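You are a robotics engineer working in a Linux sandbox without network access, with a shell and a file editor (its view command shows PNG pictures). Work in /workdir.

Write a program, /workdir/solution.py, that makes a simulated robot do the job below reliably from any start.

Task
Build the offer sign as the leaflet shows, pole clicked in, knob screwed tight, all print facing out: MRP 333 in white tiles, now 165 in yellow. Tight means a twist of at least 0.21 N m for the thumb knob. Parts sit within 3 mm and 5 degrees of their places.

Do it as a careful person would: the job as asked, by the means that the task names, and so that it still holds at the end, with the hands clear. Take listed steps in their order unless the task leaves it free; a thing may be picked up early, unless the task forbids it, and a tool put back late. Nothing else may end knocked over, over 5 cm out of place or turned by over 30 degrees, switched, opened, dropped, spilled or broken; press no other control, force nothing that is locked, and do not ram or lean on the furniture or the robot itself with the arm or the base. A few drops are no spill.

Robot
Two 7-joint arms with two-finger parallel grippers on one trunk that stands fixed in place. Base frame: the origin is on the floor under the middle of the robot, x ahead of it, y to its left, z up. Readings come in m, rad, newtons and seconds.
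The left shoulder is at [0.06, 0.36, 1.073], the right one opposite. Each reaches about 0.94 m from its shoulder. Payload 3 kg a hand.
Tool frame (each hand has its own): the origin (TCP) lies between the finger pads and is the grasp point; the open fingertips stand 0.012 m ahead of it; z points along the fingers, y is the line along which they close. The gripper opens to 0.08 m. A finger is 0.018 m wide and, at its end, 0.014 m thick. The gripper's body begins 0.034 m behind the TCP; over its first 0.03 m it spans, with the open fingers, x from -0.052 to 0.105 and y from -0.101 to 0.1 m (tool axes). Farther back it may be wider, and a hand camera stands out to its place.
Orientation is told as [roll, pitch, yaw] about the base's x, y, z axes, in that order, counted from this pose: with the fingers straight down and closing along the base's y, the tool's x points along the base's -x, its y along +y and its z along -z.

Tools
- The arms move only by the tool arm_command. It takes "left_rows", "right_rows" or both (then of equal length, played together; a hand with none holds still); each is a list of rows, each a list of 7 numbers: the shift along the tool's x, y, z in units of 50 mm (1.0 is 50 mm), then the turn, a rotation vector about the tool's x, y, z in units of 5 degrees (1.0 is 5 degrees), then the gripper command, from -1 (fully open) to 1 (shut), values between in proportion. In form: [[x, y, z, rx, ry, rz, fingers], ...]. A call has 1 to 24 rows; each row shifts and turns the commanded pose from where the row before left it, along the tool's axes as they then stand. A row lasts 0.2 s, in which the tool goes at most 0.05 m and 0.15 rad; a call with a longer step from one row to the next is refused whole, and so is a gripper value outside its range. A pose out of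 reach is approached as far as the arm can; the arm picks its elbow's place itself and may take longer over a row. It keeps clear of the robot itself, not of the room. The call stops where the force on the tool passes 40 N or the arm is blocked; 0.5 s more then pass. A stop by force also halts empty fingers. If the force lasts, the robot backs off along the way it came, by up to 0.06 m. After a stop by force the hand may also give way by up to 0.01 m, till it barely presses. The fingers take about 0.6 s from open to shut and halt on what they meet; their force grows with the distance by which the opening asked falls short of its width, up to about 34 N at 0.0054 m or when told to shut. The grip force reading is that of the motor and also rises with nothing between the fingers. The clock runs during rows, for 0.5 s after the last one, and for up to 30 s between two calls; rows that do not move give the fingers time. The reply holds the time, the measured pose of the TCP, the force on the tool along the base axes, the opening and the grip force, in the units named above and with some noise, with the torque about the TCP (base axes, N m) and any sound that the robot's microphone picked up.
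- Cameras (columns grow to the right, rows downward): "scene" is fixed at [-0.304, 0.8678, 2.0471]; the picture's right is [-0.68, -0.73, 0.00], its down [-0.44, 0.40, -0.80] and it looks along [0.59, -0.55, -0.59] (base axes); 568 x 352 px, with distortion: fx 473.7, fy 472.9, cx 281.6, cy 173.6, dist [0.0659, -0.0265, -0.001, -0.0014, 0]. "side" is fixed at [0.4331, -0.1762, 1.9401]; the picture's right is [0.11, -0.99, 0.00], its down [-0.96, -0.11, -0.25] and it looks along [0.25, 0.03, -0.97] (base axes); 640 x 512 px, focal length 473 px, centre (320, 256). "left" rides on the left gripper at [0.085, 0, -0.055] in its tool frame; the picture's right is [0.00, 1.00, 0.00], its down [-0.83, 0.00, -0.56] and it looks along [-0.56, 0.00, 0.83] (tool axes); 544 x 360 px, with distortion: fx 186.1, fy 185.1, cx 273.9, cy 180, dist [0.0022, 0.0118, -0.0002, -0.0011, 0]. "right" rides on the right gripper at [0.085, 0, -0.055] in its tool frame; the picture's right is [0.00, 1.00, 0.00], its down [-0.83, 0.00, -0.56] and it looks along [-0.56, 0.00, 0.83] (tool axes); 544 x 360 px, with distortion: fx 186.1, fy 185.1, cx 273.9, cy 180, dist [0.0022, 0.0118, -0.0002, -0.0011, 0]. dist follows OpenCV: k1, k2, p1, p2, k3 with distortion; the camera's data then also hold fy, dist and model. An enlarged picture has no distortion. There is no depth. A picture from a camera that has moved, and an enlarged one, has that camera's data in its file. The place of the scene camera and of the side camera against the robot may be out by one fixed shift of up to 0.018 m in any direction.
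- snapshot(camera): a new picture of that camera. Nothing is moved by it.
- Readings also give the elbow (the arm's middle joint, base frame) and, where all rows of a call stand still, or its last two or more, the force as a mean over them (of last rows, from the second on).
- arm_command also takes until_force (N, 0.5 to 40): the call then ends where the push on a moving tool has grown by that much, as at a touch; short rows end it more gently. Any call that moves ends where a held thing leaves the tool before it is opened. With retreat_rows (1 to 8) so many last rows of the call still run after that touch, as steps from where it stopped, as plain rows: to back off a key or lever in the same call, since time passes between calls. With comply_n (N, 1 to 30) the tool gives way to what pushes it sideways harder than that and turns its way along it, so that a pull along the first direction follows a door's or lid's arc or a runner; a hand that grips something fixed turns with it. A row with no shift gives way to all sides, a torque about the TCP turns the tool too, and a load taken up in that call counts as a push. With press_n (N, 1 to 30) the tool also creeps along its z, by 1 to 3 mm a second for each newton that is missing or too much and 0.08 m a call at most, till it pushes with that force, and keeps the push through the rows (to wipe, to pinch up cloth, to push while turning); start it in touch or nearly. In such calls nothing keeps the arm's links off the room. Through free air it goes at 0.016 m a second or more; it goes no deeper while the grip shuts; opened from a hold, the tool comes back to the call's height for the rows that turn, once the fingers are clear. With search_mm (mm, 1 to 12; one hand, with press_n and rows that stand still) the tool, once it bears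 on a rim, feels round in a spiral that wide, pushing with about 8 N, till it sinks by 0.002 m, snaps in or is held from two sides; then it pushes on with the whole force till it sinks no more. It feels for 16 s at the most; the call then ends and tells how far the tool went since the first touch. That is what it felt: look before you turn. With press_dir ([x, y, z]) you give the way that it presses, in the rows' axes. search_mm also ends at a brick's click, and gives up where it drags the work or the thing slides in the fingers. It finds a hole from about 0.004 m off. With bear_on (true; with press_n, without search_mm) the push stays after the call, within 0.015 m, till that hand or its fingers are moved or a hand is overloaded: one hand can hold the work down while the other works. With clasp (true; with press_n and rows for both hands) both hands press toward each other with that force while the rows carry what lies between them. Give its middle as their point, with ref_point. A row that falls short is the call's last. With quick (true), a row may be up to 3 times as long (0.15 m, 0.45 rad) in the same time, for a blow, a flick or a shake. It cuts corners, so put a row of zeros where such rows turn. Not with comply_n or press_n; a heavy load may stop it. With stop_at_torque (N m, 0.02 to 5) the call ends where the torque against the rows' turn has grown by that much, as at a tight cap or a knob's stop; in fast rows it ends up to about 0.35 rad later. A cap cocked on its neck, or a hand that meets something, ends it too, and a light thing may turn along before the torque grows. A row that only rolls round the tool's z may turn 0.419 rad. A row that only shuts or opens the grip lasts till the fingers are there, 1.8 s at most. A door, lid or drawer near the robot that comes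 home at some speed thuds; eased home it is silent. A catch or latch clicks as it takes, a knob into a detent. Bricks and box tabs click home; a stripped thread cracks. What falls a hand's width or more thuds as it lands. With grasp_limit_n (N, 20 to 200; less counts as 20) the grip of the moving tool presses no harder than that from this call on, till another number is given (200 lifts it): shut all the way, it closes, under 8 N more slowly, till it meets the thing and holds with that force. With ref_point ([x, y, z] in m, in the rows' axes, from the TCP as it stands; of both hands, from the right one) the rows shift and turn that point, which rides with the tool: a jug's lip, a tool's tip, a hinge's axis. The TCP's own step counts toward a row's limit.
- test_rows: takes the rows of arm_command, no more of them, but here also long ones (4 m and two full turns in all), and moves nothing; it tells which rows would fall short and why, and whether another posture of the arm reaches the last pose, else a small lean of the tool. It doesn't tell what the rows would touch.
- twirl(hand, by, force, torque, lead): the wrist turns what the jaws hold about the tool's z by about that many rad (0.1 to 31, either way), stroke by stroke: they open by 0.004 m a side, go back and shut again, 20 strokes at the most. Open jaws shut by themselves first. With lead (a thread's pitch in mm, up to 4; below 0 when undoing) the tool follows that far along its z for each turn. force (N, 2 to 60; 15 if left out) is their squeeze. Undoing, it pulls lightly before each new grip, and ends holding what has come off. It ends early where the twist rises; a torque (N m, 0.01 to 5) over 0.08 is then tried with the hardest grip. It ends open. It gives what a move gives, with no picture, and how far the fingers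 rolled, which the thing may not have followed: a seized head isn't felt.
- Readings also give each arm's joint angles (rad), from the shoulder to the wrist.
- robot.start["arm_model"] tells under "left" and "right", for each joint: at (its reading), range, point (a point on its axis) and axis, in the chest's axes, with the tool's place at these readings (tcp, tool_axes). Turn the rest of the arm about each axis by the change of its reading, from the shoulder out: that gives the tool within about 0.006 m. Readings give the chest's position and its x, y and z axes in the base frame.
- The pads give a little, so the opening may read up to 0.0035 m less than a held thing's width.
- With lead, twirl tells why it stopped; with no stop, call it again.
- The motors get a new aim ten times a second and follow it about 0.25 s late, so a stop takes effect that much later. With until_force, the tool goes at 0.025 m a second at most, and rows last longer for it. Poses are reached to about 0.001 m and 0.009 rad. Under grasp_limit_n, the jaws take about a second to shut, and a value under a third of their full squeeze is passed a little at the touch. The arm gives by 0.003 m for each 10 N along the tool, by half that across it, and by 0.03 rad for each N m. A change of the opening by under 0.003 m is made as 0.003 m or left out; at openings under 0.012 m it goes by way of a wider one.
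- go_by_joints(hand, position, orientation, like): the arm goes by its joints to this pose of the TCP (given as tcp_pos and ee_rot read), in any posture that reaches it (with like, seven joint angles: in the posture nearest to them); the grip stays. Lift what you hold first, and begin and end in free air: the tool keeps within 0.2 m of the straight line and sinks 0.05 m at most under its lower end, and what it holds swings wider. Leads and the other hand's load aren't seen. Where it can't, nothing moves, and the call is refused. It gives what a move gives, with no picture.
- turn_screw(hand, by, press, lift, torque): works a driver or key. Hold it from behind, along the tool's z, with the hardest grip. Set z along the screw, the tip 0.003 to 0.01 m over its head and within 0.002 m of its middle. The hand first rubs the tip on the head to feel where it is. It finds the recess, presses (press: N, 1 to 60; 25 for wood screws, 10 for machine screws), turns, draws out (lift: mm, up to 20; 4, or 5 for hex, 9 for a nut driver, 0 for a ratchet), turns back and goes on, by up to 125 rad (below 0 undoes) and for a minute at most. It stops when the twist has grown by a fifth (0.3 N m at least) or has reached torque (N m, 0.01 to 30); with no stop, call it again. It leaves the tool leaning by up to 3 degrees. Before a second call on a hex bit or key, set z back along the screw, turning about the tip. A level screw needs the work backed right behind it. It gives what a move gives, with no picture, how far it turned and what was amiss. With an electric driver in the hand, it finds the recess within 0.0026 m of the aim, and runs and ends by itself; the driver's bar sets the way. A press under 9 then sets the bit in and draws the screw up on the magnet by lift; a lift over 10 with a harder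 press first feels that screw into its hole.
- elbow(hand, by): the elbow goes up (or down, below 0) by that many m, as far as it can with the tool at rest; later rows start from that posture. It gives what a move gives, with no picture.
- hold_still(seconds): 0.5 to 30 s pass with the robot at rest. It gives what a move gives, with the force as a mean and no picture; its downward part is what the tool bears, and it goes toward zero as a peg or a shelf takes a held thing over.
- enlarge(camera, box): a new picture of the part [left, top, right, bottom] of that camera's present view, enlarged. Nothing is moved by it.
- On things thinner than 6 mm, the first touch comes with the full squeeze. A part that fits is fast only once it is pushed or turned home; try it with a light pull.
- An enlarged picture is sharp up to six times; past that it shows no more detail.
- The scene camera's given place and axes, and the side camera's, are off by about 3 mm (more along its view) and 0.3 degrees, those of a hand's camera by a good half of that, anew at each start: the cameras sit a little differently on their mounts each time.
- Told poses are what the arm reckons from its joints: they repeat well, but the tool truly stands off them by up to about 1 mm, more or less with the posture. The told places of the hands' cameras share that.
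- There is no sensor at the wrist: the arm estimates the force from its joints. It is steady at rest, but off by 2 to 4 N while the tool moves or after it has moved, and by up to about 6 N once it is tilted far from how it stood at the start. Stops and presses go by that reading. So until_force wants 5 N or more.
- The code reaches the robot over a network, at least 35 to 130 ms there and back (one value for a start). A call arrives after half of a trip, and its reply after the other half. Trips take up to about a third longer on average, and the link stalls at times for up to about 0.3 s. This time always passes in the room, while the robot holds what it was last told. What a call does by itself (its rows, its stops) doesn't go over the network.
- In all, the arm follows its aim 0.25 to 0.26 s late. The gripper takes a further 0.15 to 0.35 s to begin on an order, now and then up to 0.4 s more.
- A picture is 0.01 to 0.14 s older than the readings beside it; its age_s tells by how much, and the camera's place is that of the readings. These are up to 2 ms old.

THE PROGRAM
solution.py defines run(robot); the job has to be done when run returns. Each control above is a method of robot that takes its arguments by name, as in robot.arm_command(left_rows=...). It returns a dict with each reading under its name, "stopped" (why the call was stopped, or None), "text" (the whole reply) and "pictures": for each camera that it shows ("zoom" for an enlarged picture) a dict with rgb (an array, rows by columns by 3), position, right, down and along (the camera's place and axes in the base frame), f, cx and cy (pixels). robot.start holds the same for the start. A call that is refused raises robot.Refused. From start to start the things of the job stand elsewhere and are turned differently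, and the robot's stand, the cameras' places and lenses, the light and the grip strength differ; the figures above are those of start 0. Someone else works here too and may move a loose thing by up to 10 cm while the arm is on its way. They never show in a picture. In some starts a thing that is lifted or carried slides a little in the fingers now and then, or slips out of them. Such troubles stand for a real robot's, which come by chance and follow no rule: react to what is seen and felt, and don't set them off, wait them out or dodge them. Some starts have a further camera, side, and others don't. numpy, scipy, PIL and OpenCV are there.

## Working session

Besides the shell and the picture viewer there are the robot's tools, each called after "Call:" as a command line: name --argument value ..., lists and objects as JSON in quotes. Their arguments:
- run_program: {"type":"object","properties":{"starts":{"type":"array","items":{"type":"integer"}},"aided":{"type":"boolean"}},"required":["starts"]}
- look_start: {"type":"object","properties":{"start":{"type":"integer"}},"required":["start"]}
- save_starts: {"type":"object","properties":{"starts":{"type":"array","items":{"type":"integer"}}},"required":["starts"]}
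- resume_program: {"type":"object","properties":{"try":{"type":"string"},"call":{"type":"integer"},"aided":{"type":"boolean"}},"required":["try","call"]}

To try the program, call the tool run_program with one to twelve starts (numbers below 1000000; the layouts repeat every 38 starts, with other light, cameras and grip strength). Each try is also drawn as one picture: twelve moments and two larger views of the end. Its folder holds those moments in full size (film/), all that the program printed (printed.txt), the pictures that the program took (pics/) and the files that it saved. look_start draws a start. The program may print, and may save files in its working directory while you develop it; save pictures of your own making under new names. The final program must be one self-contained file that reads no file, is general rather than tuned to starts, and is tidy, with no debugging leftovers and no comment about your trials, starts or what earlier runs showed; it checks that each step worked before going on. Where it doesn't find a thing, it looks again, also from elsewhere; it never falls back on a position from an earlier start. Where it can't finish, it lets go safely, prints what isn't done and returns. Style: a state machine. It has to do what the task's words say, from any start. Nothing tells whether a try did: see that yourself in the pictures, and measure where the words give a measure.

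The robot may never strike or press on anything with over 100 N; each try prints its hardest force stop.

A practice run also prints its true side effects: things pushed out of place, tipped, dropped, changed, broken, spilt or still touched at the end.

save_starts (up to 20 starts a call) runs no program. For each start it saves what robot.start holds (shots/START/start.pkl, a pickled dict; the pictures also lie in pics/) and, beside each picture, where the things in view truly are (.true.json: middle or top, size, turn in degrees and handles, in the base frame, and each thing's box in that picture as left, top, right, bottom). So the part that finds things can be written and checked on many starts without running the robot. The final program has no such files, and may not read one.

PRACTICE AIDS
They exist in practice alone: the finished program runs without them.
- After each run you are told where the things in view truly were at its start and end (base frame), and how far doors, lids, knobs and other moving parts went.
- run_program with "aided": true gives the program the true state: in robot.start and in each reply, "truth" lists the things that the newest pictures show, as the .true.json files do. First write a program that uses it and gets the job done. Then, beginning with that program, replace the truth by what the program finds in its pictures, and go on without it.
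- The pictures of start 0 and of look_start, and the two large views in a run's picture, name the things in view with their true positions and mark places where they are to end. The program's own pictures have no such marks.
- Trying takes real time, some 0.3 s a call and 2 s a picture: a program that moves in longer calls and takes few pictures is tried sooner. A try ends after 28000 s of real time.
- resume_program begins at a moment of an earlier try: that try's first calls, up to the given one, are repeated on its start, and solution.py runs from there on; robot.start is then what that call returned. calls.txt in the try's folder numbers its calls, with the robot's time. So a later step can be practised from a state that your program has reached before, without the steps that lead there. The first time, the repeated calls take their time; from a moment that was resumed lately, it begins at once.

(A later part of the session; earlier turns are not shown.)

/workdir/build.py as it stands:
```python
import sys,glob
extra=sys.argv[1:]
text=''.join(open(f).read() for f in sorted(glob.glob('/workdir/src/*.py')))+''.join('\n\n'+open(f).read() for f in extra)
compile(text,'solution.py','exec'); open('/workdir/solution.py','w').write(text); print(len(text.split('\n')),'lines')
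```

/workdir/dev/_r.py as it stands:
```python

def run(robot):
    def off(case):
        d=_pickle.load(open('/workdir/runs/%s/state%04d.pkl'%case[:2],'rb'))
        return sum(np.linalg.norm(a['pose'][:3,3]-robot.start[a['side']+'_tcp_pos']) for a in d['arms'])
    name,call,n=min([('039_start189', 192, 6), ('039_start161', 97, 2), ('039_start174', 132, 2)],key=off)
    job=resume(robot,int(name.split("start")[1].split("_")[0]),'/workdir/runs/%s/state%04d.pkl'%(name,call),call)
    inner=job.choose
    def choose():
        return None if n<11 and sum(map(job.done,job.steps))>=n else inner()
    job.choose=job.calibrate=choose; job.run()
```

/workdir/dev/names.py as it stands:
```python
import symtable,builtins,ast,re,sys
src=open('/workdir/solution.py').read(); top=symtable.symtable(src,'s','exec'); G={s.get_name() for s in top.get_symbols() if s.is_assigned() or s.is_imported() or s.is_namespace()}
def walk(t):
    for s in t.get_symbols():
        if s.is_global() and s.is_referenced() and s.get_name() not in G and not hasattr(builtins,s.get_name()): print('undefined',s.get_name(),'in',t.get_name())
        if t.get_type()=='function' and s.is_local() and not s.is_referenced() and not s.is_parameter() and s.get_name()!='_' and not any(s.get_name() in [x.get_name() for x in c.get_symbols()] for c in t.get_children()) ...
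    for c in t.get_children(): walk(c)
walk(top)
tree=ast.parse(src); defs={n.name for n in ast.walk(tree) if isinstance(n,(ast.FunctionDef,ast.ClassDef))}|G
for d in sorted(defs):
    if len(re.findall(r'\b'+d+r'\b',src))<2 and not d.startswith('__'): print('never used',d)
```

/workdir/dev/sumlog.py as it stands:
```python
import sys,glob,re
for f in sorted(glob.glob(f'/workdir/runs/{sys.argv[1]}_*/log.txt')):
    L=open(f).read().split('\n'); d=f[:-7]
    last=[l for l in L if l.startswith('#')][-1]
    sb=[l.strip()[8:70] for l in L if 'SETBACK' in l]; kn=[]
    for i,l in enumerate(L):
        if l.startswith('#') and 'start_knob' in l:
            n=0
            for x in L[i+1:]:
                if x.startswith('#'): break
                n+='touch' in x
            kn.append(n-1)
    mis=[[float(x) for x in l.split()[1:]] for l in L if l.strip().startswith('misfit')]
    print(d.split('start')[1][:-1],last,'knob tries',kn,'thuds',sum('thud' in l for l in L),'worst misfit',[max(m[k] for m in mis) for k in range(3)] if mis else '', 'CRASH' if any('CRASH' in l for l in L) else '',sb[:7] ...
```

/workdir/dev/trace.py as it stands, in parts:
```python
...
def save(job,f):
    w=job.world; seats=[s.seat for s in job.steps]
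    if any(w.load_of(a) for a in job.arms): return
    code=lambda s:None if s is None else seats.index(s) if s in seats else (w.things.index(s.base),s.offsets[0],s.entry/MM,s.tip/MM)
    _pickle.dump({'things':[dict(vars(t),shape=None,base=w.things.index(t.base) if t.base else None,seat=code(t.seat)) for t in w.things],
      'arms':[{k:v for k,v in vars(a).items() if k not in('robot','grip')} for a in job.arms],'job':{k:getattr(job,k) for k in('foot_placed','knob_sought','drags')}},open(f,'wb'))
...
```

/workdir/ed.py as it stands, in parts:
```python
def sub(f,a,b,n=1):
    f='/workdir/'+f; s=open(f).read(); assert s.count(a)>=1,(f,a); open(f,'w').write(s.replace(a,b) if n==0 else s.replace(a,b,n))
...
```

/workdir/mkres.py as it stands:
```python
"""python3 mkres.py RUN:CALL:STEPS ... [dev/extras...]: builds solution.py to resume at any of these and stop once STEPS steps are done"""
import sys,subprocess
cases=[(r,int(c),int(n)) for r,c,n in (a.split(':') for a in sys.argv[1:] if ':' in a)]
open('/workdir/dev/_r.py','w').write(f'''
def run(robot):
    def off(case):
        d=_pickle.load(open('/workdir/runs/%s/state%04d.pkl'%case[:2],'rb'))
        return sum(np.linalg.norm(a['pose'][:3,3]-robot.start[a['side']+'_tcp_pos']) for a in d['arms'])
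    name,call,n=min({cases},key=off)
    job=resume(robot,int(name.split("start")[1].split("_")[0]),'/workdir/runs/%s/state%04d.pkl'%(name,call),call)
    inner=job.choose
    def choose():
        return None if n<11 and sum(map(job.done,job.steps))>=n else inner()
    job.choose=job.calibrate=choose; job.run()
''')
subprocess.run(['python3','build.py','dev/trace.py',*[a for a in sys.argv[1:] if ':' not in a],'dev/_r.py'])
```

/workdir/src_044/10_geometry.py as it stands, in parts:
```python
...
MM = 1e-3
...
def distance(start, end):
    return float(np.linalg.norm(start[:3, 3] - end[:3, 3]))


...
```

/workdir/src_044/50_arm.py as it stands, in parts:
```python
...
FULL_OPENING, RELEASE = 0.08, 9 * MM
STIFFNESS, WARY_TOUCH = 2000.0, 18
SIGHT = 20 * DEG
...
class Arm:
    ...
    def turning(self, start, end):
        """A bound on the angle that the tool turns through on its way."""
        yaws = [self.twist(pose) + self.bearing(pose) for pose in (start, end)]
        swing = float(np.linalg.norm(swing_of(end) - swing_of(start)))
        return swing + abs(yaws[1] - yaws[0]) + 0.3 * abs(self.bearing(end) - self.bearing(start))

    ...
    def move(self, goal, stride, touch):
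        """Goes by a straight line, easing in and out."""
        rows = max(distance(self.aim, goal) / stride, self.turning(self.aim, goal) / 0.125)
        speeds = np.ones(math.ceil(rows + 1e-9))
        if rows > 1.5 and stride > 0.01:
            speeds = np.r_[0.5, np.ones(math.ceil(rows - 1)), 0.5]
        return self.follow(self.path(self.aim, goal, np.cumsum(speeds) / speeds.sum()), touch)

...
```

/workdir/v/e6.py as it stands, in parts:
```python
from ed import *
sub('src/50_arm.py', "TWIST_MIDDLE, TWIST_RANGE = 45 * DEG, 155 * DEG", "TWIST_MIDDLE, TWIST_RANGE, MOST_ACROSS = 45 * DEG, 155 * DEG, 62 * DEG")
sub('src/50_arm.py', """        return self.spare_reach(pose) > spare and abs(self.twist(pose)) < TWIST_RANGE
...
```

```bash
cd /workdir && python3 mkres.py 044_start233:966:11 044_start233:295:5 && python3 dev/names.py | grep -v unused | head -5
```

```text
3047 lines
```

Call:
resume_program --try "044_start233" --call 966 --aided true

```text
start 233: the program ran to its end; ended at 2317 s after 42 calls; force stops 0; side effects: none; picture: runs/045_start233/film.png
truly, at the start (base frame, m): sign foot middle [0.74, -0.008, 0.9], turned -90.0 degrees; sign frame middle [0.764, -0.296, 0.944], turned 85.0 degrees; name plate middle [0.648, -0.231, 0.906], turned -97.0 degrees; offer disc middle [0.654, -0.343, 0.929], turned -97.0 degrees; white number three tile middle [0.652, 0.399, 0.905], turned -90.0 degrees; white number three tile middle [0.652, 0.285, 0.905], turned -90.0 degrees; white number three tile middle [0.652, 0.171, 0.905], turned -90.0 degrees; yellow number one tile middle [0.708, 0.285, 0.914], turned -90.0 degrees; yellow number six tile middle [0.708, 0.171, 0.914], turned -90.0 degrees; yellow number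 five tile middle [0.708, 0.399, 0.914], turned -90.0 degrees; sign pole middle [0.778, -0.437, 0.974], turned -97.0 degrees; thumb knob middle [0.681, -0.221, 0.896], turned 79.0 degrees; white number eight tile middle [0.652, 0.342, 0.905], turned -90.0 degrees; white number two tile middle [0.652, 0.228, 0.905], turned -90.0 degrees; yellow number seven tile middle [0.708, 0.342, 0.914], turned -90.0 degrees; yellow number eight tile middle [0.708, 0.228, 0.914], turned -90.0 degrees
truly, at the end (base frame, m): sign foot middle [0.686, -0.009, 0.9], turned -90.0 degrees; sign frame middle [0.697, -0.009, 1.003], turned -91.0 degrees; name plate middle [0.708, 0.034, 1.071], turned -91.0 degrees; offer disc middle [0.707, -0.075, 1.094], turned -91.0 degrees; white number three tile middle [0.684, -0.013, 1.028], turned -91.0 degrees; white number three tile middle [0.683, -0.051, 1.028], turned -90.0 degrees; white number three tile middle [0.683, -0.09, 1.028], turned -91.0 degrees; yellow number one tile middle [0.66, 0.011, 0.977], turned -91.0 degrees; yellow number six tile middle [0.659, -0.037, 0.977], turned -91.0 degrees; yellow number five tile middle [0.659, -0.086, 0.977], turned -91.0 degrees; sign pole middle [0.728, -0.009, 0.979], turned -90.0 degrees; thumb knob middle [0.728, -0.009, 1.073], turned -18.0 degrees; white number eight tile middle [0.652, 0.342, 0.905], turned -90.0 degrees; yellow number seven tile middle [0.708, 0.342, 0.914], turned -90.0 degrees
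truly, parts that move: spray bottle trigger turns from 0 (shut) to 20 (open) degrees: -0 at the start, -0 to -0 on the way, -0 at the end
The sign is built.
```

Call:
resume_program --try "044_start233" --call 295 --aided true

```text
start 233: the program ran to its end; ended at 839 s after 102 calls; force stops 0; side effects: none; picture: runs/046_start233/film.png
truly, at the start (base frame, m): sign foot middle [0.74, -0.008, 0.9], turned -90.0 degrees; sign frame middle [0.764, -0.296, 0.944], turned 85.0 degrees; name plate middle [0.648, -0.231, 0.906], turned -97.0 degrees; offer disc middle [0.654, -0.343, 0.929], turned -97.0 degrees; white number three tile middle [0.652, 0.399, 0.905], turned -90.0 degrees; white number three tile middle [0.652, 0.285, 0.905], turned -90.0 degrees; white number three tile middle [0.652, 0.171, 0.905], turned -90.0 degrees; yellow number one tile middle [0.708, 0.285, 0.914], turned -90.0 degrees; yellow number six tile middle [0.708, 0.171, 0.914], turned -90.0 degrees; yellow number five tile middle [0.708, 0.399, 0.914], turned -90.0 degrees; sign pole middle [0.778, -0.437, 0.974], turned -97.0 degrees; thumb knob middle [0.681, -0.221, 0.896], turned 79.0 degrees; white number eight tile middle [0.652, 0.342, 0.905], turned -90.0 degrees; white number two tile middle [0.652, 0.228, 0.905], turned -90.0 degrees; yellow number seven tile middle [0.708, 0.342, 0.914], turned -90.0 degrees; yellow number eight tile middle [0.708, 0.228, 0.914], turned -90.0 degrees
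truly, at the end (base frame, m): sign foot middle [0.686, -0.009, 0.9], turned -90.0 degrees; sign frame middle [0.697, -0.009, 1.003], turned -91.0 degrees; name plate middle [0.648, -0.231, 0.906], turned -97.0 degrees; offer disc middle [0.632, -0.576, 0.878], turned -60.0 degrees; white number three tile middle [0.652, 0.399, 0.905], turned -90.0 degrees; white number three tile middle [0.652, 0.285, 0.905], turned -90.0 degrees; white number three tile middle [0.652, 0.171, 0.905], turned -90.0 degrees; yellow number one tile middle [0.66, 0.011, 0.977], turned -91.0 degrees; yellow number six tile middle [0.658, -0.038, 0.977], turned -91.0 degrees; yellow number five tile middle [0.708, 0.399, 0.914], turned -90.0 degrees; sign pole middle [0.728, -0.009, 0.979], turned -90.0 degrees; thumb knob middle [0.728, -0.009, 1.073], turned -18.0 degrees; yellow number eight tile middle [0.708, 0.224, 0.917], turned -90.0 degrees; white number two tile middle [0.652, 0.228, 0.905], turned -90.0 degrees; sign parts holder middle [0.713, -0.31, 0.895], turned -97.0 degrees; sponge middle [0.885, -0.21, 0.892]
truly, parts that move: spray bottle trigger turns from 0 (shut) to 20 (open) degrees: -0 at the start, -0 to -0 on the way, -0 at the end
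Not done: yellow 5 in the now row; white 3 in the MRP row; white 3 in the MRP row; white 3 in the MRP row; name plate in the frame; disc in the frame.
```

```bash
cd /workdir
cut -c1-170 runs/045_start233/log.txt | head -24; grep "^#\|SETBACK" runs/046_start233/log.txt | cut -c1-130 | grep -v "grasp\|carry\|align\|release\|recover\|insert\|press_home\|verify"; python3 dev/sumlog.py 044
```

```text
#966 0s/1603s approach right disc  lean 38 cost 4.01 -> frame MAKESHIFT at [  0.  -12.5  55. ] y[-1.  0.  0.] z[ 0.   0.8 -0.6] w71 put lean 52
      o001 fit disc 0.71 moved [0.2 0.6 1.6] 0.7deg  err [-0.3  0.1  1.6] h0 tilt90 
      o002 fit disc 0.69 moved [ 0.1 -0.4 -0.4] 0.2deg  err [-0.2 -0.2  1.2] h-0 tilt90 
#975 2284s/1615s grasp 
      gap 69.9
#982 2293s/1621s carry 
      way [[859, -42, 36], [567, 2, 118], [428, 27, 270], [360, 13, 257]]
#985 2300s/1630s align 
      o003 fit frame 0.57 moved [0.6 0.3 0.3] 0.3deg  err [0.2 0.  0.1] h0 tilt0 
      o004 held disc 1 0.35/0.55/0.37 moved [ 2.  -0.9  1.6] 5.6deg  err [ 0.1 -0.4  0.8] h-0 tilt5
      replan False frame cost 0.38
#993 2306s/1637s insert 
      height 8.9 [ 0.3 -2.1 -1. ]
#994 2308s/1639s release 
#996 2310s/1642s verify 
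      o005 fit frame 0.50 moved [-0.1 -0.   0.5] 0.1deg  err [0.1 0.1 0.3] h0 tilt0 
      o006 fit disc 0.56 moved [-0.1 -0.4  0.6] 0.2deg  err [-0.1 -0.3  0.4] h0 tilt0 
      misfit 0.4 0.6 0.2
#997 2310s/1642s inspect 
      o007 fit frame 0.55 moved [-0.3 -0.   0.3] 0.1deg  err [-0.2  0.1  0. ] h0 tilt0 
      o008 fit yellow tile 0.88 moved [-0.1  0.2  0.5] 0.3deg  err [-0.4 -0.5  0.5] h0 tilt0 
      o009 fit yellow tile 0.86 moved [-0.2  0.5  0.6] 0.4deg  err [ 0.  -0.1  0.6] h0 tilt0 
      o010 fit yellow tile 0.83 moved [ 0.  -0.7 -0.1] 0.3deg  err [-0.3 -0.  -0.2] h0 tilt0 
      o011 fit white tile 0.87 moved [-0.8  0.5  0.8] 0.7deg  err [-1.3 -0.4  0.8] h1 tilt0 
#295 0s/580s search yellow tile
#307 653s/614s approach left yellow tile 6 lean 1 cost 0.69 -> FISH MAKESHIFT at [-0.1 -6.5 13.5] y[-1.   0.  -0.2] z[-0.   1.   0
#320 677s/631s lay_down 
#327 701s/663s search yellow tile
#340 739s/696s approach left yellow tile 6 lean 0 cost 8.01 -> station MAKESHIFT at [  0.  -11.7  30.5] y[-1.  0.  0.] z[ 0.  1. -
#360 768s/724s approach left yellow tile 6 lean 31 cost 4.50 -> frame MAKESHIFT at [  0.  -12.8  59.5] y[-1.  0.  0.] z[ 0.   0.9 
228 #543 898s/1256s finish  knob tries [-1] thuds 0 worst misfit [2.2, 0.9, 1.1]  ['the left arm was stopped: stopped in row 5 (left hand): the he']  The sign is built.
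229 #543 909s/1329s finish  knob tries [0] thuds 0 worst misfit [2.2, 0.8, 1.7]  ['the frame is not where it was']  The sign is built.
230 #615 1035s/1447s finish  knob tries [-1] thuds 0 worst misfit [1.3, 1.0, 1.0]  ['the name plate did not go in height 13.2']  The sign is built.
231 #558 926s/1298s finish  knob tries [-1] thuds 0 worst misfit [2.7, 1.9, 1.1]  ['the disc does not sit home']  The sign is built.
232 #553 984s/1343s finish  knob tries [-1] thuds 0 worst misfit [2.0, 1.0, 1.1]  ['the right arm was stopped: stopped in row 1 (right hand): the ', 'the frame is not where it was']  The sign is built.
233 #1198 2611s/3047s finish  knob tries [-1] thuds 1 worst misfit [2.5, 1.3, 1.3]  ['the left arm was stopped: stopped in row 4 (left hand): the he', 'no hand can bring the yellow tile to its place', 'no hand can bring the yellow tile to its place', 'no hand can bring the yellow tile to its place', 'the disc did not go in height 12.9', 'the disc did not go in height 13.1', 'the disc did not go in height 13.1'] 17 Not done: disc in the frame.
234 #474 800s/1178s finish  knob tries [-1] thuds 0 worst misfit [2.5, 0.9, 1.2]  []  The sign is built.
235 #501 902s/1303s finish  knob tries [0] thuds 0 worst misfit [2.7, 1.1, 1.1]  ['the right arm was stopped: stopped in row 4 (right hand): the ', 'the white tile did not go in height 12.0']  The sign is built.
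236 #450 780s/1123s finish  knob tries [-1] thuds 0 worst misfit [1.0, 0.9, 2.6]  []  The sign is built.
237 #486 1173s/1491s finish  knob tries [] thuds 1 worst misfit   ['the right arm was stopped: stopped in row 9 (right hand): the ']  Not done: pole clicked into the foot; frame on the
238 #520 892s/1276s finish  knob tries [-1] thuds 0 worst misfit [1.6, 0.6, 1.1]  ['the left arm was stopped: stopped in row 5 (left hand): the he', 'the left arm has no free way']  The sign is built.
239 #456 800s/1145s finish  knob tries [-1] thuds 0 worst misfit [1.4, 0.8, 1.6]  []  The sign is built.
```

```bash
cd /workdir && for s in 229 230 231 232; do echo "=== $s"; n=$(grep -n SETBACK runs/044_start$s/log.txt | head -1 | cut -d: -f1); sed -n "$((n-9)),$((n+9))p" runs/044_start$s/log.txt | cut -c1-175; done; python3 - <<'EOF'
from PIL import Image
Image.open('/workdir/runs/045_start233/o004_held_disc.jpg').save('/workdir/v/m.png')
EOF
```

```text
=== 229
       right arm_command #111 ['heard: snap'] [-0.8, -6.1, 25.3] 0.016
      press 30 {} [ 1.6 -1.4 -8.3] ["right joints allow a turn about the tool's z of: [1.745, -4.363]", 'heard: snap']
#113 187s/475s release 
#115 191s/478s verify 
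      o029 fit foot 0.61 moved [-0.2 -0.6  0. ] 0.0deg  err [-0.5  0.3  0.2] h0 tilt0 
      o030 fit pole 0.72 moved [1.2 0.  0.1] 0.7deg  err [ 0.7 -0.4 -0.4] h0 tilt0 
      misfit 1.2 0.1 0.7
#116 191s/479s approach right frame  lean 9 cost 1.18 -> pole
      o031 fit frame 0.11 moved [2.3 4.1 1.9] 0.9deg  err [28.4 -8.3  3.1] h0 tilt0 FAILED
   SETBACK the frame is not where it was 
#123 206s/491s recover 
#125 208s/493s search frame
      o032 fit frame 0.06 moved [ 1.4 -0.2  5.7] 1.5deg  err [-22.9 225.   64.7] h3 tilt0 FAILED
      o033 fit frame 0.07 moved [-0.7  1.  -3.3] 1.9deg  err [  24.4 -151.8   -2.5] h2 tilt0 FAILED
      o034 find frame 0.44 [764.4 -276.3 884.0] h-2.7 t0.0  err [-0.4  0.1  0.5] h0 tilt0 7s
      o035 find frame 0.61 [763.8 -276.1 884.0] h-3.1 t0.0  err [-0.9  0.5  0.5] h-0 tilt0 2s
      look_for frame True 0.67  err [-1.1  0.5  1.1] h-0 tilt0
#135 225s/521s approach right frame  lean 9 cost 1.18 -> pole
      o036 fit frame 0.62 moved [-0.5 -2.   0.2] 0.2deg  err [-1.6 -1.5  1.3] h-0 tilt0 
=== 230
      gap 3.4
#535 939s/1323s carry 
      way [[490, -38, 70], [493, -51, 89], [480, -38, 174], [394, -59, 264], [243, -30, 244]]
#539 947s/1336s align 
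      o099 fit frame 0.52 moved [-0.6  2.7 -0.2] 0.3deg  err [-1.1  2.8 -0.7] h-0 tilt0 
      o100 side 0.53 bias [ 0.1  0.  -0.2] span 267 slant 79 yaw -9
      o101 held name plate 2 0.57/0.58/0.69 moved [ 0.4 -2.3 -0.5] 0.4deg  err [-1.6 -0.3 -0. ] h1 tilt1
#549 956s/1350s insert 
       right arm_command #550 ['stopped in row 8 (right hand): touch; the commanded pose now'] [-1.1, -1.6, 1.5] 0.0034
   SETBACK the name plate did not go in height 13.2
#550 958s/1353s recover 
      replan False frame cost 1.09
#555 964s/1363s carry 
      way [[237, -30, 264], [231, -35, 254], [238, -31, 245]]
#558 970s/1372s align 
      o102 fit frame 0.52 moved [-0.1  0.  -0.2] 0.2deg  err [-1.1  2.7 -0.7] h-0 tilt0 
      o103 side 0.46 bias [ 1.   1.8 -1.3] span 274 slant 68 yaw -36
      o104 held name plate 2 0.48/0.48/0.54 moved [-0.8  4.   0.7] 1.2deg  err [-2.2  3.3  0.6] h1 tilt1
#568 980s/1385s insert 
=== 231
      o101 fit frame 0.37 moved [-1.  -0.3  1.5] 0.2deg  err [-1.4  0.4 -0.6] h-0 tilt0 
      o102 side 0.55 bias [-0.  -0.4 -0.7] span 272 slant 79 yaw -22
      o103 held disc 2 0.69/0.70/0.67 moved [-0.2 -0.4 -0.2] 0.1deg  err [-1.  -0.  -0.2] h0 tilt0
#530 898s/1270s insert 
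      height 0.3 [0.2 0.3 4.5]
#531 901s/1274s release 
#534 905s/1278s verify 
      o104 fit frame 0.37 moved [-1.   0.1 -0.6] 0.0deg  err [-2.5  0.6 -2.7] h-0 tilt0 
      o105 fit disc 0.69 moved [1.6 0.8 3.4] 0.8deg  err [-1.   0.3  0.2] h1 tilt1 
   SETBACK the disc does not sit home 
#535 905s/1279s recover 
#538 908s/1281s press_home 
#546 920s/1289s verify 
      o106 fit frame 0.60 moved [ 2.7 -0.3  1.4] 0.2deg  err [ 0.2  0.3 -0.7] h-0 tilt0 
      o107 fit disc 0.70 moved [-1.3 -0.4  0.9] 1.1deg  err [-0.5 -0.1 -0.2] h-0 tilt1 
      misfit 1.3 0.9 1.1
#548 924s/1293s inspect 
      o108 fit frame 0.63 moved [-0.2  0.1  1.4] 0.8deg  err [-0.1  0.4 -0.7] h-1 tilt0 
      o109 fit yellow tile 0.89 moved [-0.6 -0.6  0.8] 0.4deg  err [ 0.2 -0.6 -0.1] h-1 tilt0 
=== 232
      o011 find frame 0.40 [799.4 -217.2 884.0] h0.7 t0.0  err [1.7 0.4 0.5] h1 tilt0 16s
      o012 find frame 0.57 [797.8 -217.5 884.0] h0.4 t0.0  err [0.  0.3 0.5] h0 tilt0 6s
      look_for frame True 0.60  err [-0.2  0.3  1. ] h0 tilt0
#33 68s/327s read_tiles 
       ['3', '8', '3', '2', '3', '5', '7', '1', '8', '6']
#37 77s/334s plan_pull 
      o013 find knob 0.20 [739.4 -312.0 912.0] h-9.0 t180.0  err [-171.6  -17.    12. ] h-20 tilt0 13s
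       right arm_command #43 ['stopped in row 1 (right hand): the force on the tool passed '] [-0.8, -0.2, 5.4] 0.0801
      go failed right [ 743.2 -311.1  988.3] miss [ 3.1 -0.2 10.1] 1.5deg spare 183 twist -22 swing [  9.3 -19.9   0. ] q [-0.0, 0.35, 0.06, 1.92, 0.29, 0.53, -0.61]
   SETBACK the right arm was stopped: stopped in row 1 (right hand): the force on the tool passed its limit at 42 N (the readings are from after the stop); the commanded pose 
#43 90s/358s recover 
#45 92s/360s search foot
      o014 find foot 0.57 [788.6 37.0 875.7] h-3.9 t0.0  err [ 0.7  0.8 -0.1] h0 tilt0 3s
      o015 find foot 0.63 [787.9 36.9 875.7] h-4.0 t0.0  err [-0.   0.8 -0.1] h0 tilt0 2s
      look_for foot True 0.61  err [-0.1  0.7 -0.3] h0 tilt0
#51 116s/381s plan_pull 
#51 116s/382s approach left foot  lean 10 cost 1.15 -> station
      o016 fit foot 0.64 moved [ 1.1 -0.8 -0.1] 0.2deg  err [ 1.  -0.1 -0.4] h-0 tilt0 
      o017 fit foot 0.59 moved [0.4 0.1 0.1] 0.0deg  err [ 1.4  0.  -0.3] h-0 tilt0 
```

View /workdir/v/m.png

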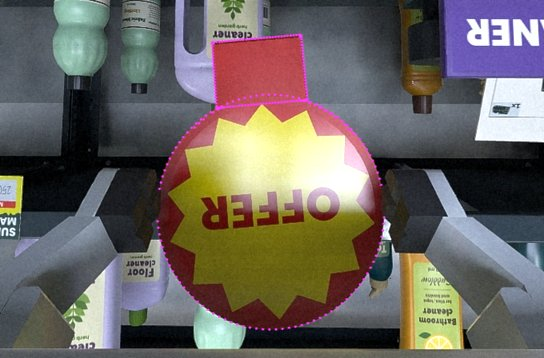

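```bash
cd /workdir && grep -n "frame\|knob" runs/044_start232/log.txt | sed -n '1,30p' | cut -c1-170; sed -n '38,45p' runs/044_start232/calls.txt; grep -n "err" dev/trace.py | head -5
```

```text
6:      o004 find frame 0.50 [797.2 -217.1 884.0] h0.5 t0.0  err [-0.6  0.6  0.5] h1 tilt0 92s
19:#28 58s/294s search frame
20:      o011 find frame 0.40 [799.4 -217.2 884.0] h0.7 t0.0  err [1.7 0.4 0.5] h1 tilt0 16s
21:      o012 find frame 0.57 [797.8 -217.5 884.0] h0.4 t0.0  err [0.  0.3 0.5] h0 tilt0 6s
22:      look_for frame True 0.60  err [-0.2  0.3  1. ] h0 tilt0
26:      o013 find knob 0.20 [739.4 -312.0 912.0] h-9.0 t180.0  err [-171.6  -17.    12. ] h-20 tilt0 13s
79:#120 270s/544s approach right frame  lean 17 cost 1.38 -> pole
80:      o031 fit frame 0.11 moved [-1.8  3.9  0.8] 1.2deg  err [32.1 26.2  1.8] h0 tilt0 FAILED
81:   SETBACK the frame is not where it was 
83:#129 287s/557s search frame
84:      o032 fit frame 0.05 moved [2.  1.8 4.8] 2.6deg  err [-24.2 284.2  63.4] h-4 tilt0 FAILED
85:      o033 fit frame 0.07 moved [ 0.4  1.5 -1. ] 2.6deg  err [  41.  -115.9   -0.3] h1 tilt0 FAILED
86:      o034 find frame 0.40 [763.7 -239.1 884.0] h-0.3 t0.0  err [-0.1  1.   0.5] h-0 tilt0 4s
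87:      o035 find frame 0.55 [763.1 -238.8 884.0] h0.2 t0.0  err [-0.6  1.1  0.5] h0 tilt0 2s
88:      look_for frame True 0.61  err [-0.9  1.2  1.2] h0 tilt0
89:#139 306s/579s approach right frame  lean 17 cost 1.38 -> pole
90:      o036 fit frame 0.60 moved [ 0.9 -2.6 -0.9] 0.2deg  err [ 0.  -1.4  0.3] h0 tilt0 
91:      o037 fit frame 0.47 moved [-0.1  0.5  0.2] 0.1deg  err [-0.1 -0.9  0.5] h0 tilt0 
98:      o039 held frame 1 0.59/0.59/0.22 moved [-0.2  0.2  0.5] 0.5deg  err [-0.1 -2.2  0.1] h-0 tilt0
104:      o041 fit frame 0.50 moved [ 0.1 -0.1  0. ] 1.0deg  err [-0.1 -2.1  0.6] h0 tilt1 
106:#168 348s/627s search knob
107:      o042 find knob 0.14 [556.1 -488.2 900.0] h-9.0 t180.0  err [-354.9 -193.2    0. ] h-20 tilt0 3s
108:      o043 find knob 0.54 [910.1 -293.0 876.0] h9.0 t0.0  err [-0.9  2.   0. ] h-2 tilt0 3s
109:      o044 find knob 0.66 [910.6 -293.7 876.0] h-3.0 t0.0  err [-0.4  1.3  0. ] h-14 tilt0 2s
110:      look_for knob True 0.64  err [-0.5  1.4  0.1] h-14 tilt0
111:#177 364s/646s approach right knob  lean 27 cost 1.39 -> frame
112:      o045 fit knob 0.65 moved [-0.1 -2.6  0.1] 0.0deg  err [-0.6 -1.2  0.1] h-14 tilt0 
113:      o046 fit knob 0.74 moved [-0.1  0.2 -0. ] 0.0deg  err [-0.6 -1.   0.1] h-14 tilt0 
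119:      o047 fit frame 0.42 moved [ 1.3 -0.2 -0.2] 1.1deg  err [ 0.3 -2.2  0.3] h0 tilt1 
122:      o050 held knob 2 0.60/0.61/0.57 moved [ 0.5 -0.1  0.3] 1.0deg  err [-0.1 -1.3  0.8] h-14 tilt0
38 79.8 s arm_command
39 82.9 s arm_command
40 83.0 s enlarge
41 88.0 s arm_command
42 88.8 s arm_command
43 89.8 s arm_command
44 90.8 s hold_still
45 91.9 s hold_still
27:def truth_error(thing,pose):
31:    t=min(c,key=lambda t:np.linalg.norm(m-t['centre'])); return ' err %s h%.0f tilt%s'%((m-t['centre'])/MM,wrapped(heading_of(pose)-(t.get('yaw',0)+90)*DEG)/DEG,t.get('tilt'))
39:    log('     ',f,'fit',thing.name,'%.2f'%m.score,'moved',(carry(m.pose,thing.shape.middle)-carry(before,thing.shape.middle))/MM,'%.1fdeg'%(angle_between(before,m.pose)/DEG),truth_error(thing,m.pose),'' if ok else 'FAILED'); return ok
47:        log('     ',f,'held',thing.name,len(views),'%.2f/%.2f/%.2f'%(sc[0],max(sc[1:-1]),sc[-1]),'moved',(thing.middle-carry(before,thing.shape.middle))/MM,'%.1fdeg'%(angle_between(before,thing.pose)/DEG),truth_error(thing,thing.pose))
79:    log('     ',f,'find',thing.name,'%.2f'%m.score,ps(m.pose),truth_error(thing,m.pose),'%.0fs'%(_time.time()-t0)); return m
```

```bash
cd /workdir && cat > v/e8.py <<'EOF'
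from ed import *
sub('src/50_arm.py', """        \"\"\"Goes by a straight line, easing in and out.\"\"\"
        rows = max(distance(self.aim, goal) / stride, self.turning(self.aim, goal) / 0.125)
""", """        \"\"\"Goes by a straight line, easing in and out.  Downward it goes slowly, since nothing below can give way.\"\"\"
        rows = max(distance(self.aim, goal) / stride, self.turning(self.aim, goal) / 0.125, (self.aim - goal)[2, 3] / SINKING_STRIDE)
""")
sub('src/50_arm.py', "STIFFNESS, WARY_TOUCH = 2000.0, 18", "STIFFNESS, WARY_TOUCH, SINKING_STRIDE = 2000.0, 18, 14 * MM")
EOF
PYTHONPATH=. python3 v/e8.py
cp -r src src_047 && python3 build.py dev/trace.py && python3 dev/names.py | grep -v unused | head -4
```

```text
3034 lines
never used resume
```

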